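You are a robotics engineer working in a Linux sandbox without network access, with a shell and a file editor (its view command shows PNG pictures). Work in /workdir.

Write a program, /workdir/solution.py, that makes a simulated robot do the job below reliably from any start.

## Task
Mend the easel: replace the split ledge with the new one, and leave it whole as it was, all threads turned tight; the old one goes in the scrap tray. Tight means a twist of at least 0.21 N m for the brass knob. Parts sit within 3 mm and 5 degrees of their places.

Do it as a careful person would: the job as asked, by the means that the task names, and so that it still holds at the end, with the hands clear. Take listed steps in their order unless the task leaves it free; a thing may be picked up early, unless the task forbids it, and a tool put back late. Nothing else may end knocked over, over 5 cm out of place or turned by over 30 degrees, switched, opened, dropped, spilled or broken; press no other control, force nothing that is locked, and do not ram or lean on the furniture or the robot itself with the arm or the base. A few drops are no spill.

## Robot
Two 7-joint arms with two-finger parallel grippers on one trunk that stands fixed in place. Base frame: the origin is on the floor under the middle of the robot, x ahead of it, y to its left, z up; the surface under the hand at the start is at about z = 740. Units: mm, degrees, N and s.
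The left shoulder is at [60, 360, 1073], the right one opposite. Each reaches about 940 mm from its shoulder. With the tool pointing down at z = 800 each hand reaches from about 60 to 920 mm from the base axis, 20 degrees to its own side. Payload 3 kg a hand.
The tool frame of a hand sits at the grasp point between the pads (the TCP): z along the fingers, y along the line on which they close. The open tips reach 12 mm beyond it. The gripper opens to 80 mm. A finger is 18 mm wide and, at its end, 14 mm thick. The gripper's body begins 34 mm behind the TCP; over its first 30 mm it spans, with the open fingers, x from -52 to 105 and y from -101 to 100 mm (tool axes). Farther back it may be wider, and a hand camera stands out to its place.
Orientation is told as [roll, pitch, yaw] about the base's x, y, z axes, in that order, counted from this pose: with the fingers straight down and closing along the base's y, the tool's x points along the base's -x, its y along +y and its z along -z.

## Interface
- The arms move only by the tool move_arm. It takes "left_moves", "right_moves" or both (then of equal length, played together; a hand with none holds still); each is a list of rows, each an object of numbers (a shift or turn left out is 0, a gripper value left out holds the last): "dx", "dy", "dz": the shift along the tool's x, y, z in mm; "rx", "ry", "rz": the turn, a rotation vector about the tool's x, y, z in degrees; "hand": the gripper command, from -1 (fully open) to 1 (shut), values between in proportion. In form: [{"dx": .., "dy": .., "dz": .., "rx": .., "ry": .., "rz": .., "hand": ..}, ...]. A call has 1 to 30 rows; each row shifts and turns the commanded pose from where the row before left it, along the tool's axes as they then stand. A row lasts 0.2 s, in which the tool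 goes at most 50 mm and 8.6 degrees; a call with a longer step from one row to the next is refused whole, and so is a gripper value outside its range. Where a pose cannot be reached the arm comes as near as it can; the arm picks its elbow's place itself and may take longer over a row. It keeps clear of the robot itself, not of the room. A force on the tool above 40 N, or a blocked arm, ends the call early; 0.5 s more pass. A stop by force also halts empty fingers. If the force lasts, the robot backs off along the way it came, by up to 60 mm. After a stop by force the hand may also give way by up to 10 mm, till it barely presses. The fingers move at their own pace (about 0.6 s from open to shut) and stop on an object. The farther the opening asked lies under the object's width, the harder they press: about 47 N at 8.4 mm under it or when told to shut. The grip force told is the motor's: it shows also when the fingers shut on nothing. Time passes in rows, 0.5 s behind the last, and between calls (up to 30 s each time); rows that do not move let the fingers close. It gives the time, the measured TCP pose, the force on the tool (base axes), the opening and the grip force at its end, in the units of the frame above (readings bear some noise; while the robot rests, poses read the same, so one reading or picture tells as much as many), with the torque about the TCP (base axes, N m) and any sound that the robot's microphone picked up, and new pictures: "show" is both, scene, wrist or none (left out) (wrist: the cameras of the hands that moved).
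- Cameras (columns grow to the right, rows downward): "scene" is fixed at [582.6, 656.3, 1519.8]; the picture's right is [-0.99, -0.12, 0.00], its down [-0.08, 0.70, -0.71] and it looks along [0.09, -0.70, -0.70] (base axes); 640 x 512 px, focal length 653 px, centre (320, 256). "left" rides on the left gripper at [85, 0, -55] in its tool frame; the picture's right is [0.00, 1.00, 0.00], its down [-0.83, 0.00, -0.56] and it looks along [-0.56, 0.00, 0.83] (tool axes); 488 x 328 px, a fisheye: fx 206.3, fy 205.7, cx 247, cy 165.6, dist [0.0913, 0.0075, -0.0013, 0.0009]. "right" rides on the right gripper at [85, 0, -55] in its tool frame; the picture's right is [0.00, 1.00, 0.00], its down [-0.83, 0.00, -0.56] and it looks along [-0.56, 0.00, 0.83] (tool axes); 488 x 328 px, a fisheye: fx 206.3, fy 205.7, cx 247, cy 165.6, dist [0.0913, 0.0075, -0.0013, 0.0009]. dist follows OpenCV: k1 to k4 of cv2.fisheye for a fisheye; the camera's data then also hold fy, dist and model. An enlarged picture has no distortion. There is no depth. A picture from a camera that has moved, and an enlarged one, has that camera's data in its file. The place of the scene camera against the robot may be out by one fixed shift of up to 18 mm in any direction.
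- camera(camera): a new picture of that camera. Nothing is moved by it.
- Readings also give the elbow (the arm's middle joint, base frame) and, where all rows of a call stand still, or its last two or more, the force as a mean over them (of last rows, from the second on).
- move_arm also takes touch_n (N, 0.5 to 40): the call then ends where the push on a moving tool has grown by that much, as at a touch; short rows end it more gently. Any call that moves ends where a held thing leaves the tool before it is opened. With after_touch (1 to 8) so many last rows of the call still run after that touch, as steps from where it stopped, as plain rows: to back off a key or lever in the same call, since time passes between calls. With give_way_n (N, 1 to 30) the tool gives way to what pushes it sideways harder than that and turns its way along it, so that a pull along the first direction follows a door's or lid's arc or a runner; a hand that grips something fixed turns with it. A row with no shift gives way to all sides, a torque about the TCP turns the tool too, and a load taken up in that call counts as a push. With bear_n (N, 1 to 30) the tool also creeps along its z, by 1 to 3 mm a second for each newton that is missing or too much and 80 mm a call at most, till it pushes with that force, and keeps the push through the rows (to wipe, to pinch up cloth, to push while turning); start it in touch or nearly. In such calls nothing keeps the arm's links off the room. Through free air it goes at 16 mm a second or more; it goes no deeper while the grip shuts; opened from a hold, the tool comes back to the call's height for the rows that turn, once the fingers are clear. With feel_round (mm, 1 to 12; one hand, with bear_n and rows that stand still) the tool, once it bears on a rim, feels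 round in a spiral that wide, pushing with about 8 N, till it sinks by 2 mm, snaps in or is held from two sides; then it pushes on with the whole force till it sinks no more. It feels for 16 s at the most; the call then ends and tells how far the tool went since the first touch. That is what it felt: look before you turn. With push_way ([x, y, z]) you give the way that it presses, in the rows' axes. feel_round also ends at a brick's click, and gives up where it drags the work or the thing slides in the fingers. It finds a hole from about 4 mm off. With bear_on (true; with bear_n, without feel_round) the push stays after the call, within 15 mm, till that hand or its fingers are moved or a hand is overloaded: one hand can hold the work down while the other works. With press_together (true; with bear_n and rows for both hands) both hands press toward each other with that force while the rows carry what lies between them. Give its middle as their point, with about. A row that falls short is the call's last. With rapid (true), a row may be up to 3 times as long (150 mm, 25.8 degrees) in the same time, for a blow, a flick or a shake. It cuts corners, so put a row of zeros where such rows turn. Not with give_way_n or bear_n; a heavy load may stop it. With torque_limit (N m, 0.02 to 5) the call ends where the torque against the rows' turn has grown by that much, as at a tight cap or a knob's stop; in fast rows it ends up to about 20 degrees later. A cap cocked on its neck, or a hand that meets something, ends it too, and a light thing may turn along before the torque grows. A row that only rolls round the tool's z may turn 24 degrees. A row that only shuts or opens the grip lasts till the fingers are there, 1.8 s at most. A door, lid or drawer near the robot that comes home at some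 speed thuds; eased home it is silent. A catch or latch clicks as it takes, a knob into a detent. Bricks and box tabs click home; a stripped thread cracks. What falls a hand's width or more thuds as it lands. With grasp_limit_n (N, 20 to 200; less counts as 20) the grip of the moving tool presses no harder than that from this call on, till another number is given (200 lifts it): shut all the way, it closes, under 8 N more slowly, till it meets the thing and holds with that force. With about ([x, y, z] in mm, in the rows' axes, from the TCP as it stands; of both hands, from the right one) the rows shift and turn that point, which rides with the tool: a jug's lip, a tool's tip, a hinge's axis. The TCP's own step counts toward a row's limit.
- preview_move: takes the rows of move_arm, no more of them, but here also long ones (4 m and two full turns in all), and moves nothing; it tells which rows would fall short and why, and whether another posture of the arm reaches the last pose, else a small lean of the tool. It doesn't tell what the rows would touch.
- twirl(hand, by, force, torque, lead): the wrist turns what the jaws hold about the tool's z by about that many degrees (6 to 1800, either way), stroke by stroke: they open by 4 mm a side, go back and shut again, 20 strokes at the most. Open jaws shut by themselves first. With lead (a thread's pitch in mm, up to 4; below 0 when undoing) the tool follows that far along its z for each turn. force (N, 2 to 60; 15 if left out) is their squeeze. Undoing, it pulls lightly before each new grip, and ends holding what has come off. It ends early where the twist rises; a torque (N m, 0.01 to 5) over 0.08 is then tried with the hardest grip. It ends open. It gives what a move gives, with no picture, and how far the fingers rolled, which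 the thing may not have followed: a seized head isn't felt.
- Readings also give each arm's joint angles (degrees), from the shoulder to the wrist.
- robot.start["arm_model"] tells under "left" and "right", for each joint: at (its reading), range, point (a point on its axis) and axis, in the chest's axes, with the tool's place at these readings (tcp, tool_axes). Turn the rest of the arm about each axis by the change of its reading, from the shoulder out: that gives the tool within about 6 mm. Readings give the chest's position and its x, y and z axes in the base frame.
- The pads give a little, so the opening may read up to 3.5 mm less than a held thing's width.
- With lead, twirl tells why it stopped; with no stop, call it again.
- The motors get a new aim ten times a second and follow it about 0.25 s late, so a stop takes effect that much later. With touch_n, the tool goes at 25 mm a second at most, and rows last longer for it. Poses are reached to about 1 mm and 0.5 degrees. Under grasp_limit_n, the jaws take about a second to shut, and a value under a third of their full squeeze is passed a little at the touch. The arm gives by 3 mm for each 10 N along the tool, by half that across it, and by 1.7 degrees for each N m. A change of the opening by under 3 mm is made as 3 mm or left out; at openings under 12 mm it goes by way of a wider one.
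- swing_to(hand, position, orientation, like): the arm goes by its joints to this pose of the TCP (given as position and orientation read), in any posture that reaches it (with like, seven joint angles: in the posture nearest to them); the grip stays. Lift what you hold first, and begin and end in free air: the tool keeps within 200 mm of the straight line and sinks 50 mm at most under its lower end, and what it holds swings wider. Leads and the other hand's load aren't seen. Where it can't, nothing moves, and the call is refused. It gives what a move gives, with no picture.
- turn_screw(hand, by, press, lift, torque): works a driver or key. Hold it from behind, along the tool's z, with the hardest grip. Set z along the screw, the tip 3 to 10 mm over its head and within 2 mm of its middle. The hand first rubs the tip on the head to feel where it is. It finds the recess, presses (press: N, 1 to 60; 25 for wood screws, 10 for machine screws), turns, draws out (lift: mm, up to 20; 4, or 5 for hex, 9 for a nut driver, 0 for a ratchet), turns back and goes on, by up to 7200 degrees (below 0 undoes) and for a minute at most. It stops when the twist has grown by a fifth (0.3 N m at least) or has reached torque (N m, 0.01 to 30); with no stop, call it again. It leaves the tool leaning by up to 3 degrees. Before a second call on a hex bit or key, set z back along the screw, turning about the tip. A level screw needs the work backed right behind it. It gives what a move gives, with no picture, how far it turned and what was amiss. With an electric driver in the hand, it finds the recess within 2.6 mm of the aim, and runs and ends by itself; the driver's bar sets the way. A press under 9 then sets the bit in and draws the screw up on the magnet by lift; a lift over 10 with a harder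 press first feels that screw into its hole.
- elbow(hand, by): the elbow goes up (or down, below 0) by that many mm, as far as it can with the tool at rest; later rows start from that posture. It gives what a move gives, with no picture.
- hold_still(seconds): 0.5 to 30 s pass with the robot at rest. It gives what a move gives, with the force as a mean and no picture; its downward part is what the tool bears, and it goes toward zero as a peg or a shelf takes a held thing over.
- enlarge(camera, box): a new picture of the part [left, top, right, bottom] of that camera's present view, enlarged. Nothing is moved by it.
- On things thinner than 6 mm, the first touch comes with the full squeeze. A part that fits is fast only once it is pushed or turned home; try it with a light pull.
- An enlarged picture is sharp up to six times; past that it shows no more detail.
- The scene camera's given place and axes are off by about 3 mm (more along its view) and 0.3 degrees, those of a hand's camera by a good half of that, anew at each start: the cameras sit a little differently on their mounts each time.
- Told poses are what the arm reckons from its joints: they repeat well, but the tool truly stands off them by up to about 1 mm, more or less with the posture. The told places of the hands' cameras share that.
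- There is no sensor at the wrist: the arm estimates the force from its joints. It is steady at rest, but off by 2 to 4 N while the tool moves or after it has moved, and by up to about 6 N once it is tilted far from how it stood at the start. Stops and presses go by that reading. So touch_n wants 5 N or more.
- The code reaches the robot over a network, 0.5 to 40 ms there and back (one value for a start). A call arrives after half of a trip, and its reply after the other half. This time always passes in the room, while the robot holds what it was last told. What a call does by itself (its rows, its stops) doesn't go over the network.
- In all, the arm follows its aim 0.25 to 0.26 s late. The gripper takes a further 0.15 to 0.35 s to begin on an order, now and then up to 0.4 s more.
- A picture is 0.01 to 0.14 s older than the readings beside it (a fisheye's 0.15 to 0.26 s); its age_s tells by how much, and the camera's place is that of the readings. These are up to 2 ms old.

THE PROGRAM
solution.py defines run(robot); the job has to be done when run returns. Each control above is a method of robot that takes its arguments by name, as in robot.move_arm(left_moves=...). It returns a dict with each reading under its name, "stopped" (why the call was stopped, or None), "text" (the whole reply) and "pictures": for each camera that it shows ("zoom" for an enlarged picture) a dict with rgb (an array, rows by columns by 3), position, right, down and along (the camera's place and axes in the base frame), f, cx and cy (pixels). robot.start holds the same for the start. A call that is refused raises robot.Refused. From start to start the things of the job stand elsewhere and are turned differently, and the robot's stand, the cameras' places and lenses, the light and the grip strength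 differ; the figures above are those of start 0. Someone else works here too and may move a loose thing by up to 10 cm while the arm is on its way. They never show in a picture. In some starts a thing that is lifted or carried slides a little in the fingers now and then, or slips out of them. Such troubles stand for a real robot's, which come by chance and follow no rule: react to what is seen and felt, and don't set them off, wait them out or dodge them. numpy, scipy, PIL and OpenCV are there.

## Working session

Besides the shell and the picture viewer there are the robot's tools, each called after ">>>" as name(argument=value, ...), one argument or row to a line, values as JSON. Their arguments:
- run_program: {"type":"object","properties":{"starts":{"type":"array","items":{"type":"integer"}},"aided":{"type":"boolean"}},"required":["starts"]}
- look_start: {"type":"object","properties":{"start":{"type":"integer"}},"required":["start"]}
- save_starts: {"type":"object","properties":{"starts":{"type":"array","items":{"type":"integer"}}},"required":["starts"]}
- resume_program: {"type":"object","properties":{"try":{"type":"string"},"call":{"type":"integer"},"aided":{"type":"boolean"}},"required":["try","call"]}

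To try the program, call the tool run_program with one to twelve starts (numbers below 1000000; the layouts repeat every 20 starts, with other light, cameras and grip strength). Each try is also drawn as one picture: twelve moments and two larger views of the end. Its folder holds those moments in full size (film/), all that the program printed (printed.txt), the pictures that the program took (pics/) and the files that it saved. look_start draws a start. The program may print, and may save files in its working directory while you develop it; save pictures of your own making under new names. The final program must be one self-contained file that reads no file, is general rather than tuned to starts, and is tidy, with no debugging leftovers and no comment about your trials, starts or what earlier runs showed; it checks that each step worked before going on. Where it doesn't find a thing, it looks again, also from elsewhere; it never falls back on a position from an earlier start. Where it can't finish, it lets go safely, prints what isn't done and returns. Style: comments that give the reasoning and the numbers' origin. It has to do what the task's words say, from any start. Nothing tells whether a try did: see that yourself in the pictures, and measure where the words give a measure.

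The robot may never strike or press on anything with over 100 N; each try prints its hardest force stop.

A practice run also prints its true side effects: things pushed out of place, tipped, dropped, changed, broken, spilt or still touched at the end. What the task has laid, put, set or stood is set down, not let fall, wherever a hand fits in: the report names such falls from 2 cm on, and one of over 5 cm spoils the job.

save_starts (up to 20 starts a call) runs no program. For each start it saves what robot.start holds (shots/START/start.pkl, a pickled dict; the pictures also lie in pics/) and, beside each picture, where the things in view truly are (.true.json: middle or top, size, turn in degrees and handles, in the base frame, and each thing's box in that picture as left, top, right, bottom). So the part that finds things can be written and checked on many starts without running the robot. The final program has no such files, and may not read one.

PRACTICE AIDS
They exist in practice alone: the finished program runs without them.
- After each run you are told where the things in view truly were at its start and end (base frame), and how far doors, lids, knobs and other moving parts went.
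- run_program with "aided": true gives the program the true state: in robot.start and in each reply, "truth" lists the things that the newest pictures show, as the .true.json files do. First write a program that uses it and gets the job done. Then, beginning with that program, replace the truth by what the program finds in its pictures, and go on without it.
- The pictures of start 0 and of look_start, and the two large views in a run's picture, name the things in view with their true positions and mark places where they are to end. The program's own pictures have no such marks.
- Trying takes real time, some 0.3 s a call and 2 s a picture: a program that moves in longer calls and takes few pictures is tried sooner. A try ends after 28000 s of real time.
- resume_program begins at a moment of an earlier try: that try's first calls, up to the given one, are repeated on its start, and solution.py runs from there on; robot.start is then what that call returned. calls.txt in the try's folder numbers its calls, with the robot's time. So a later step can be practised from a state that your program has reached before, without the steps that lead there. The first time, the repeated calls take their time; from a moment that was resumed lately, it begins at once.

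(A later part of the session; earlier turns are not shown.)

```bash
cd /workdir && cat src/30_vision.py
```

```text
# ---------------------------------------------------------------------------
# Vision: a shape is found by laying its outline over the edges in pictures.
# ---------------------------------------------------------------------------


class View:
    """One picture with its camera, and the shapes that may stand in its way."""

    def __init__(self, picture, blockers=(), correction=np.eye(4)):
        self.frame = np.eye(4)
        axes = np.column_stack([picture[k] for k in ("right", "down", "along")])
        self.frame[:3, :3] = Rotation.from_matrix(axes).as_matrix()
        self.frame[:3, 3] = picture["position"]
        self.frame = correction @ self.frame
        self.focal = np.array([picture["f"], picture.get("fy", picture["f"])])
        self.centre = np.array([picture["cx"], picture["cy"]])
        self.dist = picture["dist"] if picture.get("model") == "fisheye" else None
        self.rgb = np.asarray(picture["rgb"])
        self.size = np.array(self.rgb.shape[1::-1])
        self.blockers = list(blockers)
        self._edges = {}

    @property
    def eye(self):
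        return self.frame[:3, 3]

    def project(self, points):
        """Pixel places, with pixel i reaching from i to i + 1."""
        local = (np.asarray(points, float) - self.eye) @ self.frame[:3, :3]
        if self.dist is None:
            return self.centre + self.focal * local[..., :2] / np.maximum(local[..., 2:], 1e-3)
        radius = np.maximum(norm(local[..., :2]), 1e-9)
        angle = np.minimum(np.arctan2(radius, local[..., 2]), 1.7)
        bent = angle * (1 + sum(k * angle ** (2 * i + 2) for i, k in enumerate(self.dist)))
        return self.centre + self.focal * local[..., :2] * (bent / radius)[..., None]

    def scale(self, point):
        """Pixels to the mm at that point."""
        return self.focal[0] / norm(np.asarray(point) - self.eye)

    def shows(self, uv, border=3):
        return ((uv > border) & (uv < self.size - border)).all(-1)

    def free(self, points):
        seen = self.shows(self.project(points))
        for shape, T, margin in self.blockers:
            back = inv(T)
            seen &= ~shape.hides(apply(back, points), apply(back, self.eye), margin)
        return seen

    @staticmethod
    def sample(image, uv):
        flat = (uv.reshape(-1, 2) - 0.5).astype(np.float32)
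        count = len(flat)
        flat = np.pad(flat, ((0, -count % 1024), (0, 0))).reshape(-1, 1024, 2)
        values = cv2.remap(image, flat, None, cv2.INTER_LINEAR, borderMode=cv2.BORDER_CONSTANT)
        return values.reshape(flat.size // 2, -1)[:count].reshape(*uv.shape[:-1], -1)

    def edges(self, blur):
        """The colour gradient's tensor (xx, xy, yy), in units of the picture's grain."""
        blur = round(max(blur, 1.0) * 2) / 2
        if blur not in self._edges:
            # Logarithms make an edge as strong in the shade as in the light. Differences of
            # colour count double: they tell materials apart, and shadows hardly have any.
            r, g, b = cv2.split(np.log(cv2.GaussianBlur(self.rgb.astype(np.float32), (0, 0), blur) + 20))
            channels = cv2.merge([(r + g + b) / 3, 1.4 * (r - g), 1.4 * (g - b)])
            dx = cv2.Sobel(channels, cv2.CV_32F, 1, 0)
            dy = cv2.Sobel(channels, cv2.CV_32F, 0, 1)
            tensor = cv2.merge([(dx * dx).sum(2), (dx * dy).sum(2), (dy * dy).sum(2)])
            self._edges[blur] = tensor / max(np.median(tensor[..., 0] + tensor[..., 2]), 1e-6)
        return self._edges[blur]

    def across(self, uv, normal, blur):
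        """Strength of the edge at uv across the normal, and that of a line crossing it."""
        xx, xy, yy = np.moveaxis(self.sample(self.edges(blur), uv), -1, 0)
        nx, ny = normal[..., 0], normal[..., 1]
        square = np.maximum(xx * nx * nx + 2 * xy * nx * ny + yy * ny * ny, 0)
        return np.sqrt(square), np.sqrt(np.maximum(xx + yy - square, 0))

    def normals(self, points, tangents):
        uv = self.project(points)
        along = self.project(points + 0.3 * tangents) - uv
        along /= np.maximum(norm(along), 1e-9)[..., None]
        return uv, along[..., ::-1] * (-1, 1)

    def outline(self, model, T, blocked=True):
        """Visible edge points of the model (shapes with their poses in it), in the base frame."""
        placed = [(shape, T @ offset) for shape, offset in model]
        points, tangents = [], []
        for shape, at in placed:
            P, D = shape.outline(apply(inv(at), self.eye))
            P, D = apply(at, P), D @ at[:3, :3].T
            # An edge that runs almost toward the camera has no direction in the picture.
            sight = P - self.eye
            seen = np.abs((sight * D).sum(1)) < 0.97 * norm(sight)
            if blocked:
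                seen &= self.free(P)
            for other, there in placed:
                if there is not at:
                    seen &= ~other.hides(apply(inv(there), P), apply(inv(there), self.eye), -0.05)
            points.append(P[seen])
            tangents.append(D[seen])
        return np.vstack(points), np.vstack(tangents)


def alone(shape):
    return [(shape, np.eye(4))]


def edge_marks(view, points, tangents, reach):
    """For each outline point, where the likeliest edge within reach (mm) crosses its normal."""
    uv, normal = view.normals(points, tangents)
    pixels = np.maximum(reach * view.focal[0] / norm(points - view.eye), 2.0)
    steps = np.linspace(-1, 1, 21)
    line = uv[:, None] + (pixels[:, None] * steps)[..., None] * normal[:, None]
    strength, crossing = view.across(line, normal[:, None], min(np.median(pixels) / 5, 2.0))
    peak = (strength[:, 1:-1] >= strength[:, :-2]) & (strength[:, 1:-1] > strength[:, 2:])
    clean = np.maximum(strength - 2 * crossing, 0)[:, 1:-1] * peak
    best = np.argmax(np.sqrt(clean) * np.exp(-steps[1:-1] ** 2), axis=1)
    row = np.arange(len(points))
    before, top, after = (strength[row, best + k] for k in range(3))
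    fraction = np.clip(0.5 * (before - after) / np.minimum(before - 2 * top + after, -1e-6), -0.5, 0.5)
    offset = pixels * (steps[best + 1] + fraction * (steps[1] - steps[0]))
    weight = np.clip((clean[row, best] - 1.5) / 5, 0, 1)
    return uv + offset[:, None] * normal, normal, weight


def refine(model, T, views, freedom, reaches=(3.0, 2.0, 1.3, 0.9, 0.9)):
    """Least-squares fit of the model's pose to the edges near its outline.

    freedom: 6 x n, the allowed motions (shift, turn) about the model's origin, in base axes.
    Returns the pose and the share of the outline that lies on an edge.
    """
    share = 0.0
    for reach in reaches:
        rows, errors, weights = [], [], []
        for view in views:
            points, tangents = view.outline(model, T)
            if len(points) == 0:
                continue
            marks, normal, weight = edge_marks(view, points, tangents, reach)
            uv = view.project(points)
            scale = view.focal[0] / norm(points - view.eye)
            slope = np.column_stack([((view.project(points + 0.1 * axis) - uv) * normal).sum(1) / 0.1
                                     for axis in np.eye(3)]) / scale[:, None]
            rows.append(np.hstack([slope, np.radians(np.cross(points - T[:3, 3], slope))]) @ freedom)
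            errors.append(((marks - uv) * normal).sum(1) / scale)
            weights.append(weight)
        if sum(map(len, errors)) < 12:
            return T, 0.0
        A, error, weight = np.vstack(rows), np.concatenate(errors), np.concatenate(weights)
        step = np.zeros(A.shape[1])
        for width in reach * np.array([1.0, 0.6, 0.4, 0.3, 0.3]):
            w = weight / (1 + ((error - A @ step) / width) ** 2) ** 2
            step = np.linalg.solve(A.T @ (A * w[:, None]) + 0.3 * np.eye(len(step)), A.T @ (w * error))
        motion = freedom @ step
        T = pose(T[:3, 3] + motion[:3], turn=motion[3:]) @ shifted(T, -T[:3, 3])
        share = float(np.mean((weight > 0.05) & (np.abs(error - A @ step) < 0.6 * reach)))
    return T, share


FREE = np.eye(6)
UPRIGHT = FREE[:, [0, 1, 2, 5]]
SLIDING = FREE[:, [0, 1, 5]]
SHIFTING = FREE[:, [0, 1, 2]]


def search(model, start, views, reach, turns, cell=2.0, keep=5):
    """The best few poses of the model within reach (mm) of the start, at any of the turns.

    Each picture is mapped onto level planes at the heights of the model's level edges. Sliding
    the model over the table then only slides its edges in those maps, which is quick to try.
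    """
    bins = 16
    corners = np.vstack([apply(start @ offset, shape.points) for shape, offset in model])
    slide = int(np.ceil(reach / cell))
    half = slide + int(norm(corners[:, :2] - start[:2, 3]).max() / cell) + 2
    ticks = cell * np.arange(-half, half + 1)
    grid = np.stack(np.meshgrid(start[0, 3] + ticks, start[1, 3] + ticks, [0.0], indexing="ij"), -1)[:, :, 0]
    maps = {}

    def edge_map(view, level):
        if (view, level) not in maps:
            plane = grid + (0, 0, level * cell)
            uv = view.project(plane)
            du, dv = view.project(plane + (1, 0, 0)) - uv, view.project(plane + (0, 1, 0)) - uv
            xx, xy, yy = np.moveaxis(view.sample(view.edges(0.4 * cell * view.scale(start[:3, 3])), uv), -1, 0)
            layers = []
            for angle in np.arange(bins) * np.pi / bins:
                tx, ty = np.moveaxis((np.cos(angle) * du + np.sin(angle) * dv).astype(np.float32), -1, 0)
                along = np.maximum((xx * tx * tx + 2 * xy * tx * ty + yy * ty * ty) / (tx * tx + ty * ty + 1e-9), 0)
                clean = np.sqrt(np.maximum(xx + yy - along, 0)) - 3 * np.sqrt(along)
                layers.append(cv2.GaussianBlur(np.sqrt(np.clip((clean - 1.5) / 10, 0, 1)), (0, 0), 0.7))
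            # Clutter has edges every way; only what stands out from that counts.
            free = view.free(plane.reshape(-1, 3)).reshape(plane.shape[:2])
            maps[view, level] = (np.array(layers) - np.mean(layers, axis=0)) * free
        return maps[view, level]

    poses = [pose(start[:3, 3], turn) @ shifted(start, -start[:3, 3]) for turn in turns]
    scores = np.zeros((len(poses), 2 * slide + 1, 2 * slide + 1), np.float32)
    for score, T in zip(scores, poses):
        count = 0
        for view in views:
            points, tangents = view.outline(model, T, blocked=False)
            level = np.flatnonzero(np.abs(tangents[:, 2]) < 0.5)
            for k in level[::max(1, len(level) // 200)]:
                i, j = np.round((points[k, :2] - start[:2, 3]) / cell).astype(int) + half - slide
                way = round(np.arctan2(tangents[k, 1], tangents[k, 0]) * bins / np.pi) % bins
                score += edge_map(view, round(points[k, 2] / cell))[way, i:i + len(score), j:j + len(score)]
                count += 1
        score /= max(count, 1)
    found = []
    for _ in range(keep):
        k, i, j = np.unravel_index(np.argmax(scores), scores.shape)
        found.append(shifted(poses[k], (cell * (i - slide), cell * (j - slide), 0)))
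        near = np.abs(wrap(np.array(turns) - turns[k])) < 12
        scores[near, max(i - 2, 0):i + 3, max(j - 2, 0):j + 3] = -1
    return found
```

```bash
cd /workdir && cat src/40_arm.py
```

```text
# ---------------------------------------------------------------------------
# An arm with its camera.
# ---------------------------------------------------------------------------
DOWN = np.diag([-1.0, 1.0, -1.0, 1.0])  # the tool frame at roll = pitch = yaw = 0
TIP = 12.0  # the fingers reach this far beyond the TCP
TOUCH_N = 6.0  # just above the 2 to 4 N by which the force reading is off in motion
PASS_OVER = 22.0  # room kept when passing over things


class Setback(Exception):
    """A step went wrong in a way that another try may mend."""


def path(start, target, count, spin=0.0):
    """Poses on the straight line; spin is a turn about the vertical, which may go the long way round."""
    rest = turn_of(pose(yaw=-spin) @ target @ inv(start))
    centred = shifted(start, -start[:3, 3])
    return [pose(start[:3, 3] + t * (target - start)[:3, 3], t * spin) @ pose(turn=t * rest) @ centred
            for t in np.linspace(0, 1, count + 1)]


class Arm:
    def __init__(self, robot, name, readings):
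        self.robot, self.name, self.readings = robot, name, readings
        self.side = 1 if name == "left" else -1
        model = robot.start["arm_model"][name]
        self.shoulder = np.array(model["point"][0][:2])
        self.mid_roll = np.mean(model["range"][6])
        self.lens_pose = self.pose
        self.lens = View(robot.start["pictures"][name], [(finger_shape(self.opening), self.pose, 1.5)])
        self.camera_error = np.eye(4)  # in the tool frame
        self.calibrated = False
        self.load = None

    def read(self, key):
        return np.array(self.readings[f"{self.name}_{key}"], float)

    @property
    def pose(self):
        turn = Rotation.from_euler("xyz", self.read("orientation"), degrees=True).as_rotvec(degrees=True)
        return pose(self.read("position"), turn=turn) @ DOWN

    @property
    def opening(self):
        return max(round(float(self.read("gripper_width"))), 0)

    @property
    def roll_now(self):
        return self.read("joint angles")[6] - self.mid_roll

    def call(self, control, **arguments):
        """Runs a control, and tells why it stopped, if it did."""
        try:
            reply = getattr(self.robot, control)(**arguments)
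        except self.robot.Refused as refusal:
            raise Setback(f"the {self.name} arm refused {control}: {refusal}")
        self.readings.update(reply)
        return reply["stopped"] or ""

    def play(self, rows, **options):
        """Plays the rows. Tells whether they ended at a touch; any other stop is a setback."""
        stop = ""
        for first in range(0, len(rows), 30):
            stop = self.call("move_arm", **{f"{self.name}_moves": rows[first:first + 30]}, **options)
            if stop:
                break
        part = self.load
        if part and ("left the tool" in stop or self.opening < part.grip.width - 6):
            self.load, part.place, part.pose = None, LOST, self.pose @ part.in_hand
            raise Setback(f"the {part.name} slipped out of the fingers")
        if stop and not ("touch_n" in options and "force" in stop):
            raise Setback(f"the {self.name} arm stopped: {stop}")
        return bool(stop)

    def move(self, target, spin=0.0, pace=30.0, **options):
        """Straight to the target, pace mm to the row.

        The rows start from the measured pose, so that the arm's lag doesn't add up.
        """
        start = self.pose
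        turn = abs(spin) + norm(turn_of(pose(yaw=-spin) @ target @ inv(start)))
        poses = path(start, target, int(max(norm((target - start)[:3, 3]) / pace, turn / 8)) + 1, spin)
        steps = [inv(a) @ b for a, b in zip(poses, poses[1:])]
        rows = [dict(zip(("dx", "dy", "dz", "rx", "ry", "rz"), map(float, [*T[:3, 3], *turn_of(T)]))) for T in steps]
        # A last row of rest: pictures are up to 0.26 s older than the readings.
        touched = self.play(rows + [{}], **options)
        if not touched and norm((self.pose - target)[:3, 3]) > 12:
            raise Setback(f"the {self.name} arm fell short of its aim")
        return touched

    def rise(self, by, **options):
        return self.move(shifted(self.pose, (0, 0, by)), **options)

    def feel_to(self, target, pace=2.0):
        """Goes up or down to the target unless something is in the way; returns the height left to go.

        A touch counts when it comes twice at one place, since the force reading alone can trip one.
        """
        stopped_at = None
        for _ in range(6):
            if not self.move(target, pace=pace, touch_n=TOUCH_N):
                break
            if stopped_at is not None and abs(self.pose[2, 3] - stopped_at) < 1.2:
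                break
            stopped_at = self.pose[2, 3]
        return abs(self.pose[2, 3] - target[2, 3])

    def roll(self, by, pace=15.0, **options):
        count = int(abs(by) / pace) + 1
        self.play([{"rz": by / count}] * count + [{}, {}], **options)

    def set_fingers(self, opening):
        self.play([{"hand": 1 - opening / 40}])

    def roll_at(self, target):
        """How far from the middle of its range the last joint would stand at the target.

        With the tool down, that joint follows the hand's yaw less its bearing from the shoulder.
        """
        def twist(T):
            away = T[:2, 3] - self.shoulder
            return yaw_of(T) - np.degrees(np.arctan2(away[1], away[0]))
        return wrap(self.roll_now + self.side * (twist(target) - twist(self.pose)))

    def spin_to(self, target):
        """The turn about the vertical that takes the hand to the target within the last joint's range."""
        short = wrap(yaw_of(target) - yaw_of(self.pose))
        return short + 360 * round((self.side * (self.roll_at(target) - self.roll_now) - short) / 360)

    def within_reach(self, xy):
        """The nearest place where the arm is neither folded up nor stretched, nor on the other's side."""
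        away = np.array([max(xy[0], 280), self.side * max(self.side * xy[1], -120)]) - self.shoulder
        return self.shoulder + away * np.clip(norm(away), 295, 790) / norm(away)

    def suits(self, T):
        """Near the ends of the last joint's 164 degrees to either side, the tool strays from its aim."""
        return abs(self.roll_at(T)) < 148

    def bodies(self, T):
        """The hand, and what it holds, with the tool at T."""
        held = [(self.load.shape, T @ self.load.in_hand)] if self.load else []
        return [(hand_shape(self.opening), T)] + held

    def clear_height(self, poses, obstacles):
        """The lowest height of the TCP at which it passes over the obstacles at all these poses."""
        points = [apply(shifted(at, (0, 0, -T[2, 3])), shape.points) for T in poses for shape, at in self.bodies(T)]
        return rise_to_clear(np.vstack(points), obstacles, PASS_OVER)

    def travel(self, target, obstacles):
        """Up, across, and down to the target, or to as near above it as leaves room."""
        def at_height(T, z):
            return shifted(T, (0, 0, z - T[2, 3]))
        start, spin = self.pose, self.spin_to(target)
        count = int(max(norm((target - start)[:2, 3]) / 20, abs(spin) / 10)) + 1
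        end = max(target[2, 3], self.clear_height([target], obstacles))
        over = self.clear_height(path(start, target, count, spin), obstacles)
        if start[2, 3] < over - 2:
            self.move(at_height(start, over))
        self.move(at_height(target, max(over, end)), spin)
        if over > end + 2:
            self.move(at_height(target, end))

    def look(self, points, blockers=(), at_load=False):
        """An enlarged picture that takes in these points."""
        H = self.pose
        uv = np.clip(self.lens.project(apply(self.lens_pose @ inv(H), points)), 0, self.lens.size)
        middle = (uv.min(0) + uv.max(0)) / 2
        # It is sharp up to six times (a box of 82 px), and gets stretched beyond 80 degrees (290 px).
        # Its corners have to stay within the fisheye's round field.
        half = np.clip((uv.max(0) - uv.min(0)).max() / 2 + 6, 41, 145)
        room = np.array([np.sqrt(245 ** 2 - self.lens.centre[1] ** 2), self.lens.size[1] / 2 - 2]) - half
        middle = self.lens.centre + np.clip(middle - self.lens.centre, -room, room)
        self.call("enlarge", camera=self.name, box=[int(v) for v in (*(middle - half), *(middle + half))])
        blockers = [(finger_shape(self.opening), H), *blockers, *([] if at_load else self.bodies(H)[1:])]
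        return View(self.readings["pictures"]["zoom"], [(shape, T, 1.5) for shape, T in blockers],
                    H @ self.camera_error @ inv(H))
```

```bash
cd /workdir && sed -n 1,380p src/50_job.py
```

```text
# ---------------------------------------------------------------------------
# The job.
# ---------------------------------------------------------------------------
ON_EASEL, LOOSE, HELD, LOST = "on the easel", "loose", "held", "lost"
TIGHT = 0.21  # N m, as the task says
SURE = 0.5  # share of a part's outline that lies on edges in a true match from close by
FAIR = 0.3  # the same for the easel, many of whose edges are wood on wood
LIKELY = 0.2  # a match from afar that is worth a closer look
TRIES = 6
STROKE = 180.0  # of the wrist at a knob, well within the last joint's range
LIGHT_GRIP = 22.5  # 4.5 mm under a knob's width across its flats: about half the full squeeze


class GiveUp(Exception):
    pass


class Grip:
    """A way to hold a part: the tool's pose in its frame, and the width that the fingers close on."""

    def __init__(self, at, yaw, width, room=18):
        self.pose, self.width, self.opening = pose(at, yaw) @ DOWN, width, width + room
        self.failures = 0

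    def hand(self, at):
        return hand_shape(self.opening), at @ self.pose


def grips_across(x, ys, z, width, side=1):
    """Each hand starts with its camera on its own side, where its last joint is near mid range."""
    return [Grip((x, side * y, z), side * yaw, width) for y in ys for yaw in (-90, 90)]


def ledge_grips(side):
    """By front lip and rib; where the hand has no room for that, lengthwise by an end block."""
    ends = [Grip((-17, y, 27), yaw, 18, room=12) for y in (-71, 71) for yaw in (0, 180)]
    return grips_across(-20, (8, -28, 28), 27, 30, side) + ends


class Part:
    """A part, what is believed of it, and how it is handled.

    seat: its place on the easel. grips: the first is for work at the easel. park: where it is
    best laid meanwhile, from the easel. rest: how it lies on a level top. sweep: the turn about
    the vertical after which its outline is the same.
    """

    def __init__(self, name, shape, seat, grips, park=(-120, 200), rest=np.eye(4), sweep=360):
        self.name, self.shape, self.seat, self.grips = name, shape, pose(seat), grips
        self.park, self.rest, self.turns = park, rest, np.arange(-sweep / 2, sweep / 2, 4)
        self.model = alone(shape)
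        self.place, self.pose, self.grip, self.in_hand = ON_EASEL, None, grips[0], None

    def freedom(self, wanted):
        """A knob's turn doesn't show, and it is too stubby to show a small lean."""
        return SHIFTING if self.shape is KNOB else wanted


def around(model, T, margin):
    """Points that a picture has to take in to show the model with a margin."""
    points = np.vstack([apply(T @ offset, shape.points[::5]) for shape, offset in model])
    return np.vstack([points + step for step in margin * np.vstack([np.eye(3)[:2], -np.eye(3)[:2]])])


def upright(T):
    return pose(T[:3, 3], yaw_of(T))


def best(fits):
    return max(fits, key=lambda fit: fit[1])


class Job:
    def __init__(self, robot):
        readings = dict(robot.start)
        self.left, self.right = Arm(robot, "left", readings), Arm(robot, "right", readings)
        # Ledges and canvas are held 8 mm off their middle: only so does the hand, with its
        # box on one side, go down between the rods.
        self.old = Part("split ledge", LEDGE, (0, 0, 36), ledge_grips(-1))
        self.new = Part("new ledge", LEDGE, (0, 0, 36), ledge_grips(1))
        self.new.place = LOST
        self.canvas = Part("canvas", CANVAS, (-19.5, 0, 50), grips_across(0, (8, -20, 40, -45), 83, 16),
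                           (-160, 0), sweep=180)
        # Its 7 mm lip, 43 mm from the back edge, makes the holder lean on a table.
        self.holder = Part("canvas holder", HOLDER, (0, 0, 140), grips_across(-11, (0, -35, 35), 17, 48),
                           (-130, 330), pose((0, 0, 2.1), turn=(0, 9.5, 0)))
        self.crown = Part("crown bar", CROWN, (0, 0, 172), grips_across(0, (0, -40, 40), 13.5, 24),
                          (-160, 160), sweep=180)
        self.knobs = [Part(f"{name} knob", KNOB, (0, side * ROD_Y, KNOB_Z),
                           [Grip((0, 0, 19), yaw, 28) for yaw in range(-90, 270, 45)], (x, 380), sweep=1)
                      for name, side, x in (("left", 1, 10), ("right", -1, -50))]
        self.parts = [self.old, self.new, self.canvas, self.holder, self.crown, *self.knobs]
        self.easel = self.home = self.tray = self.leaflet = None
        self.overviews, self.mat_tint, self.bad_spots = [], None, []

    # ----- what is known -----

    @property
    def floor(self):
        return BOARD_Z if self.easel is None else self.easel[2, 3]

    def assembly(self, without=None):
        seated = [(part.shape, part.seat) for part in self.parts if part.place == ON_EASEL and part is not without]
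        return [(FOOT, np.eye(4)), (RODS, np.eye(4))] + seated

    def things(self, without=None, easel=True):
        """All that is known to stand about, as (shape, pose)."""
        found = [(part.shape, part.pose) for part in self.parts if part.place == LOOSE and part is not without]
        found += [(shape, T) for shape, T in ((TRAY, self.tray), (LEAFLET, self.leaflet)) if T is not None]
        if easel and self.easel is not None:
            found += [(shape, self.easel @ seat) for shape, seat in self.assembly(without)]
        return found

    def obstacles(self):
        # Anything may have been shifted meanwhile, so the board counts as covered with low parts.
        return self.things() + [(LITTER, pose((0, 0, self.floor)))]

    def go(self, arm, target):
        arm.travel(target, self.obstacles())

    def withdraw(self, arm):
        """Straight up, till the hand is above everything."""
        rise = arm.clear_height([arm.pose], self.obstacles()) - arm.pose[2, 3]
        if rise > 2:
            arm.rise(rise, pace=20)

    def rest(self, arm):
        """Out of the other arm's way, and low, which keeps the forearm off shelves beside the table."""
        self.withdraw(arm)
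        self.go(arm, self.home @ pose((-100, 300 * arm.side, 140), -90 * arm.side) @ DOWN)

    # ----- finding things -----

    def overview(self, arm, centre, yaw, reach, blockers):
        """A picture of the board within reach of the centre, from high enough to pass over anything on it."""
        self.go(arm, pose((*arm.within_reach(centre), self.floor + 300), yaw - 90 * arm.side) @ DOWN)
        corners = [(centre[0] + x, centre[1] + y, self.floor) for x in (-reach, reach) for y in (-reach, reach)]
        return arm.look(corners, blockers)

    def hunt(self, arm, model, start, turns, blockers, freedom=SLIDING, reach=130):
        """Yields poses worth a closer look: round the start, then from other sides, then farther off."""
        for x, y, yaw in (0, 0, 0), (0, 0, 90), (0, 0, -90), (0, 200, 0), (0, -200, 0), (-150, 0, 0), (150, 0, 0):
            centre = shifted(start, (x, y, 0))
            view = self.overview(arm, centre[:2, 3], yaw, reach + 70, blockers)
            fits = [refine(model, T, [view], SLIDING, (5, 3, 2)) for T in search(model, centre, [view], reach, turns)]
            fits = [refine(model, T, [view], freedom, (3, 2, 1.5)) for T, _ in fits]
            for T, share in sorted(fits, key=lambda fit: -fit[1])[:2]:
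                if share > LIKELY:
                    yield T

    def examine(self, arm, model, guess, freedom, blockers, margin=12):
        """Fits the model near the guess in a new picture; returns pose, share and picture."""
        view = arm.look(around(model, guess, margin), blockers)
        T, share = refine(model, guess, [view], freedom)
        if share < SURE + 0.15:
            near = search(model, guess, [view], margin + 4, np.arange(-8, 9, 2), cell=1.0, keep=2)
            T, share = best([(T, share)] + [refine(model, G, [view], freedom) for G in near])
        if freedom[2].any():
            # A fit can catch on neighbouring edges a little nearer or farther.
            ray = apply(T, model[-1][1][:3, 3]) - view.eye
            others = [shifted(T, step * ray / norm(ray)) for step in (-3, 3)]
            T, share = best([(T, share)] + [refine(model, G, [view], freedom, (1.3, 0.9, 0.9)) for G in others])
        return T, share, view

    def see_easel(self, arm, station=(-30, 0, 265)):
        """Finds the easel afresh, which is light and may have shifted, with the TCP at the station."""
        def guesses():
            yield self.easel
            if arm.load:  # it would hide too much
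                self.park(arm)
            yield from self.hunt(arm, self.assembly(), self.easel, np.arange(-40, 41, 4), self.things(easel=False))
        for guess in guesses():
            self.go(arm, guess @ pose(station, -90 * arm.side) @ DOWN)
            freedom = SLIDING if arm.calibrated else UPRIGHT
            T, share, view = self.examine(arm, self.assembly(), guess, freedom, self.things(easel=False))
            if share > FAIR:
                self.easel = T
                return view
        raise GiveUp("the easel wasn't found")

    def survey(self):
        """Finds the easel roughly, gets the right arm out of the way, calibrates the left camera and looks round."""
        arm = self.left
        model, start = self.assembly(), pose((600, 10, BOARD_Z))  # the middle of where both arms reach
        views = [arm.lens, self.right.lens]
        for station in (600, 160), (480, 160), (720, 160), None:
            guesses = search(model, start, views, 220, np.arange(-40, 41, 5), cell=3)
            self.home, share = best(refine(model, T, views, SLIDING, (6, 4, 3)) for T in guesses)
            if share > LIKELY or station is None:
                break
            views = [self.overview(arm, station, 0, 300, ())]
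        self.easel = self.home
        self.right.rise(min(1020 - self.right.pose[2, 3], 0))
        self.rest(self.right)
        self.calibrate(arm)
        self.settle_height(arm, self.feel_floor(arm))
        self.home = self.easel
        self.find_leaflet(arm)
        self.map_mat(arm)
        self.new.pose = shifted(self.home, (30, 190, 0))  # the search begins on the left arm's part of the board
        self.find(arm, self.new)

    def calibrate(self, arm):
        """Finds how the camera truly sits on the hand, from the easel as seen at three rolls of the hand.

        The camera's error turns with the hand and the easel's doesn't, so least squares parts them.
        """
        self.see_easel(arm, (0, 0, 270))
        top = self.easel @ pose((0, 0, 170))
        rows, seen = [], []
        for yaw in 0, 90, -90:
            self.go(arm, self.easel @ pose((0, 0, 270), yaw - 90 * arm.side) @ DOWN)
            T, share, _ = self.examine(arm, self.assembly(), self.easel, FREE, self.things(easel=False))
            if share < FAIR:
                raise Setback("the easel didn't show well enough to calibrate the camera")
            R, lever = arm.pose[:3, :3], (top - arm.pose)[:3, 3]
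            swing = np.radians(np.cross(R.T, lever).T)
            rows.append(np.hstack([np.eye(6), -np.block([[R, swing], [0 * R, R]])]))
            seen.append([*(apply(T, (0, 0, 170)) - top[:3, 3]), *turn_of(T @ inv(top))])
        weight = np.tile([1 / 0.2] * 3 + [1 / 0.15] * 3, len(rows))  # a fit is good to 0.2 mm and 0.15 degrees
        prior = np.diag([0.01] * 6 + [1 / 2] * 3 + [1 / 0.2] * 3)  # the camera to 2 mm and 0.2 degrees
        error = np.linalg.lstsq(np.vstack([np.vstack(rows) * weight[:, None], prior]),
                                np.r_[np.ravel(seen) * weight, np.zeros(12)], rcond=None)[0]
        arm.camera_error = pose(error[6:9], turn=error[9:]) @ arm.camera_error
        self.easel = pose(self.easel[:3, 3] + error[:3], yaw_of(self.easel) + error[5])

    def feel_floor(self, arm):
        """The true height of the board, from a touch on the crown bar."""
        top = self.easel @ self.crown.seat @ pose((0, 0, CROWN.high[2] + TIP), -90) @ DOWN
        arm.set_fingers(4)
        self.go(arm, top)
        arm.move(shifted(top, (0, 0, 10)))
        arm.feel_to(shifted(top, (0, 0, -9)))
        error = arm.pose[2, 3] - top[2, 3]
        self.withdraw(arm)
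        arm.set_fingers(80)
        if abs(error) > 7:
            raise Setback("the crown bar wasn't felt where it was seen")
        return self.floor + error

    def settle_height(self, arm, floor):
        """Rolling tells nothing of the camera's place along the tool; the board's true height does."""
        arm.camera_error = pose((0, 0, self.floor - floor)) @ arm.camera_error
        self.easel = shifted(self.easel, (0, 0, floor - self.floor))
        arm.calibrated = True

    def find_leaflet(self, arm):
        """The leaflet stands behind the board, where the hand could meet it."""
        model, views = [(LEAFLET, pose(turn=(0, 30, 0)))], [arm.lens, self.right.lens]
        starts = [shifted(self.home, (230, y, 0)) for y in range(-200, 201, 100)]
        for station in 0, 200, None:
            guesses = [T for start in starts
                       for T in search(model, start, views, 70, np.arange(-30, 31, 2), cell=5, keep=2)]
            T, share = best(refine(model, T, views, SLIDING, (20, 14, 10, 7, 5, 5)) for T in guesses)
            if share > SURE - 0.05:
                self.leaflet = T @ model[0][1]
            if self.leaflet is not None or station is None:
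                return
            self.go(arm, self.home @ pose((-120, station, 400)) @ DOWN)
            views = [arm.look(around(model, starts[2], 150), self.things())]

    def map_mat(self, arm):
        """Pictures that tell where the mat lies bare. Its colour is taken from round the easel's foot."""
        self.overviews = [self.overview(arm, apply(self.home, (-80, y, 0))[:2], 0, 220, self.things())
                          for y in (130, 330)]
        ring = np.array([(x, y, 0) for x in range(-100, 90, 5) for y in range(-100, 115, 5)
                         if max(abs(x + 5) - 55, abs(y) - 85) > 15])
        self.mat_tint = np.nanmedian(self.tints(apply(self.home, ring)), axis=0)

    def tints(self, points):
        """Colour without brightness at points of the board; not a number where no overview shows them."""
        tints = np.full((len(points), 2), np.nan)
        for view in self.overviews:
            seen = view.free(points)
            r, g, b = np.log(view.sample(cv2.blur(view.rgb, (3, 3)), view.project(points)) + 20.0).T
            tints[seen] = np.c_[r - g, g - b][seen]
        return tints

    def find_tray(self, arm):
        start = shifted(self.home, (-100, -220, 0))  # the search begins on the right arm's part of the board
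        self.tray = None
        for guess in self.hunt(arm, alone(TRAY), start, np.arange(-90, 90, 4), self.things()):
            T, share, _ = self.examine(arm, alone(TRAY), guess, SLIDING, self.things())
            if share > SURE - 0.1:
                self.tray = T
                return
        raise GiveUp("the scrap tray wasn't found")

    def is_seated(self, arm, part):
        """Whether the part shows within the task's 3 mm and 5 degrees of its place, from either of two sides."""
        part.place = ON_EASEL
        for x in -30, 30:
            view = self.see_easel(arm, (x, 0, 265))
            view.blockers += [(shape, self.easel @ seat, 1.0) for shape, seat in self.assembly(part)[1:]
                              if shape is RODS or seat[2, 3] > part.seat[2, 3]]
            T, share = refine(part.model, self.easel @ part.seat, [view], SLIDING)
            error = inv(self.easel @ part.seat) @ T
            if share > FAIR and norm(error[:3, 3]) < 3 and abs(yaw_of(error)) < 5:
                return True
        part.place = LOST
        return False

    def find(self, arm, part):
        """Looks at the part from close above its grip; where it isn't there, hunts for it."""
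        if part.place == LOST and norm((part.pose - self.easel @ part.seat)[:2, 3]) < 10:
            self.is_seated(arm, part)  # it may have slid back down the rods
        if part.place == ON_EASEL:
            part.grip = part.grips[0]
            self.see_easel(arm, (*(part.seat @ part.grip.pose)[:2, 3], 255))
            part.pose = self.easel @ part.seat
            return
        others, freedom = self.things(part), part.freedom(FREE)

        def guesses():
            if part.place == LOOSE:
                yield part.pose
            part.place = LOST
            lying = pose((*part.pose[:2, 3], self.floor), yaw_of(part.pose)) @ part.rest
            yield from self.hunt(arm, part.model, lying, part.turns, others, freedom)
        for guess in guesses():
            self.go(arm, shifted(upright(guess) @ self.choose_grip(arm, part, guess).pose, (0, 0, 70)))
            T, share, _ = self.examine(arm, part.model, guess, freedom, others)
            if share > SURE:
                part.place, part.pose, part.grip = LOOSE, T, self.choose_grip(arm, part, T)
                return
        raise GiveUp(f"the {part.name} wasn't found")

    def see_load(self, arm):
        """Measures how the part sits in the fingers, where it may have slid; tells whether it could."""
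        part, H = arm.load, arm.pose
        view = arm.look(around(part.model, H @ part.in_hand, 6), at_load=True)
        T, share = refine(part.model, H @ part.in_hand, [view], part.freedom(FREE))
        if share < SURE + 0.15:
            slides = [pose((x, 0, z), turn=(0, tip, 0)) for x in (-6, 0, 6) for z in (-4, 0, 5) for tip in (-6, 0, 6)]
            T, share = best(refine(part.model, H @ slide @ part.in_hand, [view], FREE) for slide in slides)
        if share > SURE:
            part.in_hand = inv(H) @ T
        return share > SURE

    # ----- taking and laying down -----

    def choose_grip(self, arm, part, at):
        """The first grip that suits the wrist, leaves the hand 8 mm and hasn't failed; else the next best."""
        def merit(grip):
            hand = grip.hand(at)
            return min(gap([hand], self.things(part)), 8) - 3 * grip.failures - (0 if arm.suits(hand[1]) else 9)
        return max(part.grips, key=merit)

    def reach_round(self, arm, part):
        """Brings the open fingers round the part, and makes sure by a last look that it is still there."""
        self.find(arm, part)
        grip = part.grip
        target = part.pose @ grip.pose
        if gap([grip.hand(part.pose)], self.things(part)) < 1.5:
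            raise GiveUp(f"the hand has no room at the {part.name}")
        arm.set_fingers(grip.opening)
        grip.failures += 1
        self.go(arm, target)
        if arm.feel_to(shifted(target, (0, 0, 8)), pace=5) > 4 or arm.feel_to(target) > 2.5:
            raise Setback(f"something was in the way to the {part.name}")
        grip.failures -= 1
        self.see_between_fingers(arm, part)
        target = part.pose @ part.grip.pose
        if norm((target - arm.pose)[:3, 3]) > 0.7:
            arm.move(target, pace=2, touch_n=TOUCH_N)

    def see_between_fingers(self, arm, part):
        T, share, _ = self.examine(arm, part.model, part.pose, part.freedom(UPRIGHT), self.things(part), 6)
        if share < SURE or norm((T - part.pose)[:3, 3]) > 7:
            raise Setback(f"the {part.name} was no longer where it had been seen")
        part.pose = T
        if part.shape is KNOB:  # on a round thing, any grip is the first
            part.pose, part.grip = pose(T[:3, 3], yaw_of(arm.pose) + 90), part.grips[0]

    def clasp(self, arm, part):
        arm.set_fingers(0)
        if not -4.5 < arm.opening - part.grip.width < 2:
            raise Setback(f"the fingers didn't close on the {part.name} as they should")

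    def lift(self, arm, part):
```

```bash
cd /workdir && sed -n 381,900p src/50_job.py
```

```text
        """Lifts what the fingers have closed on, clear of the rods if it is on them."""
        seated = part.place == ON_EASEL
        part.in_hand = inv(arm.pose) @ part.pose
        part.in_hand[1, 3] -= (part.in_hand @ part.grip.pose)[1, 3]  # the fingers centre it
        arm.load, part.place = part, HELD
        if seated:
            self.draw_off(arm)
        self.withdraw(arm)

    def draw_off(self, arm):
        """Straight up along the rods. A part that binds would lift the easel, so it is eased sideways then."""
        part = arm.load
        bottom = apply(arm.pose @ part.in_hand, part.shape.points)[:, 2].min()
        target = shifted(arm.pose, (0, 0, max(self.floor + STUD_TOP + 6 - bottom, 1)))
        for ease in (0, 0), (1, 0), (-1, 0), (0, 1), (0, -1):
            if arm.feel_to(shifted(target, (*ease, 0)), pace=5) < 3:
                return
        raise GiveUp(f"the {part.name} binds on the rods")

    def pick(self, arm, part):
        if arm.load is not part:
            self.reach_round(arm, part)
            self.clasp(arm, part)
            self.lift(arm, part)

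    def free_spots(self, arm, part):
        """Bare pieces of mat where the hand fits, now and at the later steps; those near the part's own first."""
        others = self.things(part)
        later = [ledge.grips[0].hand(self.easel @ ledge.seat) for ledge in (self.old, self.new)]
        later += [other.grip.hand(other.pose) for other in self.parts if other.place == LOOSE]
        low, high = part.shape.low - 6, part.shape.high + 6
        patch = np.array([(x, y, 0) for x in np.linspace(low[0], high[0], 5) for y in np.linspace(low[1], high[1], 9)])
        spots = [(x, y, yaw) for x in range(-220, 110, 10) for y in range(-100, 420, 10) for yaw in (0, -90, 90)]
        for x, y, yaw in sorted(spots, key=lambda spot: norm(np.subtract(spot[:2], part.park)) + abs(spot[2])):
            spot = self.home @ pose((x, y, 0), yaw)
            T = spot @ part.rest
            hands = [part.grip.hand(T), part.grips[0].hand(T)]
            if (all(arm.suits(H) and np.allclose(arm.within_reach(H[:2, 3]), H[:2, 3]) for _, H in hands)
                    and all(norm((T - bad)[:2, 3]) > 50 for bad in self.bad_spots)
                    and np.mean(norm(self.tints(apply(spot, patch)) - self.mat_tint) < 0.15) > 0.95
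                    and gap([(part.shape, T)], others + later) > 15 and gap(hands, others) > 10):
                yield T

    def set_down(self, arm, T):
        """Lowers the held part till it is felt to rest at T, and lets go."""
        part = arm.load
        self.go(arm, T @ inv(part.in_hand))
        self.see_load(arm)
        target = T @ inv(part.in_hand)
        if arm.feel_to(shifted(target, (0, 0, 8)), pace=5) < 3:
            arm.feel_to(shifted(target, (0, 0, -14)))
        if arm.pose[2, 3] - target[2, 3] > 6:
            raise Setback(f"the {part.name} met something on its way down")
        self.let_go(arm, LOOSE)

    def let_go(self, arm, place):
        part = arm.load
        arm.load, part.place, part.pose = None, place, arm.pose @ part.in_hand
        for grip in part.grips:
            grip.failures = 0
        arm.set_fingers(part.grip.opening)
        self.withdraw(arm)

    def park(self, arm):
        part = arm.load
        spot = next(self.free_spots(arm, part), None)
        if spot is None:
            raise GiveUp(f"there is no room to lay down the {part.name}")
        try:
            self.set_down(arm, spot)
        except Setback:
            if arm.load:
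                self.bad_spots.append(spot)
            raise

    # ----- the knobs -----

    def begin_stroke(self, arm, knob, way):
        """Takes the open fingers round the knob to where the last joint has a stroke before it; way 1 tightens.

        The hand follows the knob's height but keeps its axis: an error in centring it anew would
        walk the light easel on by twice that error at each stroke.
        """
        arm.set_fingers(knob.grip.opening)
        arm.roll(arm.roll_now - way * STROKE / 2)
        self.see_between_fingers(arm, knob)
        knob.seat[2, 3] = knob.pose[2, 3] - self.floor
        x, y, z = (inv(arm.pose) @ knob.pose @ knob.grip.pose)[:3, 3]
        pull = max(1 - 2 / max(np.hypot(x, y), 1e-6), 0)  # only what is over 2 mm
        arm.play([{"dx": pull * x, "dy": pull * y, "dz": z}, {}])

    def comes_off(self, arm, idle):
        """A light pull. A knob that its thread holds stays put, or else brings the easel's 5 N along."""
        start = arm.pose
        arm.play([{"dz": -2.5}, {}, {}])
        if arm.pose[2, 3] - start[2, 3] < 1.2:
            arm.play([{"dz": 2.5}])
            return False
        arm.rise(4, pace=2)
        if idle - arm.read("ft_force")[2] < 2.5:
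            return True
        arm.feel_to(start)
        return False

    def unscrew(self, arm, knob):
        self.reach_round(arm, knob)
        for stroke in range(24):  # twice what its six turns take
            self.begin_stroke(arm, knob, -1)
            in_hand, idle, turn = inv(arm.pose) @ knob.pose, arm.read("ft_force")[2], STROKE
            if stroke % 4 == 0 and knob.seat[2, 3] < KNOB_Z + 1.5:
                # It takes the hardest grip to break it loose, and a push to keep the easel from turning.
                self.clasp(arm, knob)
                arm.play([{"dz": 2}] + [{"rz": -6}] * 8 + [{"dz": -2}])
                turn -= 48
            arm.set_fingers(LIGHT_GRIP)  # which slips harmlessly at the thread's end
            arm.roll(-turn)
            if knob.seat[2, 3] > KNOB_Z + 4.5 or stroke > 11:
                self.clasp(arm, knob)
                if self.comes_off(arm, idle):
                    knob.pose, knob.seat[2, 3] = arm.pose @ in_hand, KNOB_Z
                    self.lift(arm, knob)
                    return
        raise Setback(f"the {knob.name} didn't come off")

    def start_thread(self, arm, knob):
        target = self.line_up(arm, knob)
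        arm.move(shifted(target, (0, 0, 14)), pace=5)
        arm.feel_to(shifted(target, (0, 0, 1)), pace=1.5)
        # Its thread takes about 6 mm above the seat; 9 mm above, it stands on the stud's tip.
        if not 3.5 < arm.pose[2, 3] - target[2, 3] < 7.7:
            raise Setback(f"the {knob.name} missed its stud")
        arm.play([{"dz": 0.1, "rz": 8}] * 8, about=knob.in_hand[:3, 3].tolist())
        arm.load, knob.place, knob.pose = None, ON_EASEL, arm.pose @ knob.in_hand
        arm.set_fingers(knob.grip.opening)
        arm.move(knob.pose @ knob.grip.pose, pace=2)

    def tighten(self, arm, knob):
        """A slow stroke with the hardest grip, whose pads slip before the thread suffers. Returns the twist."""
        def step(by, push=0.0):
            arm.play([{"rz": by, "dz": push}, {}, {}])
            return arm.read("wrist_torque")[2]
        idle = np.mean([step(2) for _ in range(6)])
        self.clasp(arm, knob)
        arm.play([{"dz": 1.5}])  # the push keeps the easel from turning
        twists = []
        while len(twists) < 24 and (len(twists) < 12 or np.mean(twists[-8:]) < TIGHT + 0.03):
            twists.append(step(7) - idle)
        arm.play([{"dz": -1.5}])
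        self.twists = np.array(twists)
        # The pads ride over the head's twelve corners, and the knob keeps the twist of the peaks.
        return np.percentile(twists[-12:], 75)

    # ----- the steps -----

    def take_off(self, part):
        arm = self.left
        if part.place == LOST:
            self.find(arm, part)
        if part.place == ON_EASEL and part.shape is KNOB:
            self.unscrew(arm, part)
        if part.place != LOOSE:
            self.pick(arm, part)
            self.park(arm)

    def scrap(self, part):
        arm = self.right

        def in_tray():
            if part.place != LOOSE or self.tray is None:
                return False
            points = apply(inv(self.tray) @ part.pose, part.shape.points)
            return (np.abs(points[:, :2]) < TRAY.high[:2]).all() and points[:, 2].min() < 10
        if not arm.calibrated:
            self.rest(self.left)
            floor = self.floor
            self.calibrate(arm)
            self.settle_height(arm, floor)
        if part.place == LOST:
            self.find(arm, part)
        if not in_tray():
            self.pick(arm, part)
            self.find_tray(arm)
            self.set_down(arm, self.tray @ pose((15, 0, 4)))  # the ledge and the open fingers in its middle
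            self.find(arm, part)
        if not in_tray():
            raise Setback(f"the {part.name} didn't end in the tray")
        self.rest(arm)

    def line_up(self, arm, part):
        """Measures easel and held part in the same camera, and returns the tool's pose at the seat."""
        self.pick(arm, part)
        if part.grip is not part.grips[0]:
            self.park(arm)
            self.pick(arm, part)
        height = STUD_TOP + PASS_OVER + part.grip.pose[2, 3] - part.shape.low[2]
        # Beside the rods, so that the part doesn't hide them.
        view = self.see_easel(arm, (0, part.seat[1, 3], height) if part.shape is KNOB else (-90, 0, height))
        if arm.load is None:
            raise Setback("the easel had shifted")
        # The parts have play on the rods, so the last word on where to aim comes from the rods alone.
        view.blockers += [(shape, self.easel @ seat, 1.0) for shape, seat in self.assembly()[2:]]
        T, share = refine(alone(RODS), self.easel, [view], SLIDING, (1.3, 0.9, 0.7))
        if share > FAIR and norm((T - self.easel)[:3, 3]) < 1.5:
            self.easel = T
        measured = self.see_load(arm)
        target = self.easel @ part.seat @ inv(part.in_hand)
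        if not measured or not arm.suits(target) or gap([(hand_shape(part.grip.opening), target)], self.things()) < 1.5:
            self.park(arm)
            raise Setback(f"the {part.name} sat badly in the fingers")
        return target

    def put_on(self, part):
        arm = self.left
        if part.place == LOST:
            self.find(arm, part)
        if part.place != ON_EASEL:
            target = self.line_up(arm, part)
            self.go(arm, target)
            if part is self.canvas:
                # Near the groove's back it carries the holder, whose weight lies far back, without tipping it.
                target = shifted(target, self.easel[:3, 0] * 1.0)
                levels = [(12, 5)]
            else:
                # Slowly where it first meets the studs and the rods.
                levels = [(STUD_TOP + 5 - part.seat[2, 3], 5), (166 - part.seat[2, 3], 2), (6, 5)]
            for height, pace in levels:
                if height > 0 and arm.feel_to(shifted(target, (0, 0, height)), pace) > 2:
                    break
            arm.feel_to(shifted(target, (0, 0, -5)))
            short = arm.pose[2, 3] - target[2, 3]
            if abs(short) > 2.5:
                self.draw_off(arm)
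                raise Setback(f"the {part.name} stopped {short:+.0f} mm from the height of its seat")
            self.let_go(arm, ON_EASEL)
        if not self.is_seated(arm, part):
            raise Setback(f"the {part.name} didn't show in its place")

    def screw_on(self, knob):
        arm = self.left
        if knob.place == LOST:
            self.find(arm, knob)
        if knob.place == ON_EASEL:
            self.reach_round(arm, knob)
        else:
            self.start_thread(arm, knob)
        for stroke in range(20):
            self.begin_stroke(arm, knob, 1)
            height = knob.seat[2, 3] - KNOB_Z
            if height > 0.7 and stroke < 13:
                arm.set_fingers(LIGHT_GRIP)
                arm.roll(STROKE)
            elif height > 2:
                self.unscrew(arm, knob)
                raise Setback(f"the {knob.name} didn't run down its thread")
            elif self.tighten(arm, knob) > TIGHT + 0.02:
                arm.set_fingers(knob.grip.opening)
                self.withdraw(arm)
                return
        raise Setback(f"the {knob.name} didn't come tight")

    def back_off(self):
        for arm in self.left, self.right:
            if arm.load is None and arm.read("grip_force") > 5:
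                arm.set_fingers(min(arm.opening + 18, 80))
            self.withdraw(arm)

    def persist(self, step, *parts):
        for tries_left in reversed(range(TRIES)):
            try:
                return step(*parts)
            except Setback as setback:
                if not tries_left:
                    raise
                print(f"Trying again: {setback}.")
                self.back_off()

    def stand_down(self):
        """Lays down what is held, and takes the hands clear."""
        for arm in self.left, self.right:
            with suppress(Setback, GiveUp):
                self.back_off()
                if arm.load:
                    self.persist(self.park, arm)

    def do(self):
        steps = [("find the things", self.survey)]
        steps += [(f"take off the {part.name}", self.take_off, part)
                  for part in (*self.knobs, self.crown, self.holder, self.canvas)]
        steps += [("lay the split ledge in the scrap tray", self.scrap, self.old)]
        steps += [(f"put on the {part.name}", self.put_on, part)
                  for part in (self.new, self.canvas, self.holder, self.crown)]
        steps += [(f"screw the {knob.name} tight", self.screw_on, knob) for knob in self.knobs]
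        steps += [("take the hand clear", self.rest, self.left)]
        for done, (_, *step) in enumerate(steps):
            try:
                self.persist(*step)
            except (Setback, GiveUp) as reason:
                self.stand_down()
                print(f"Stopped, as {reason}. Not done: {'; '.join(name for name, *_ in steps[done:])}.")
                return
        print("The easel is mended, and the split ledge lies in the scrap tray.")


def run(robot):
    Job(robot).do()
```

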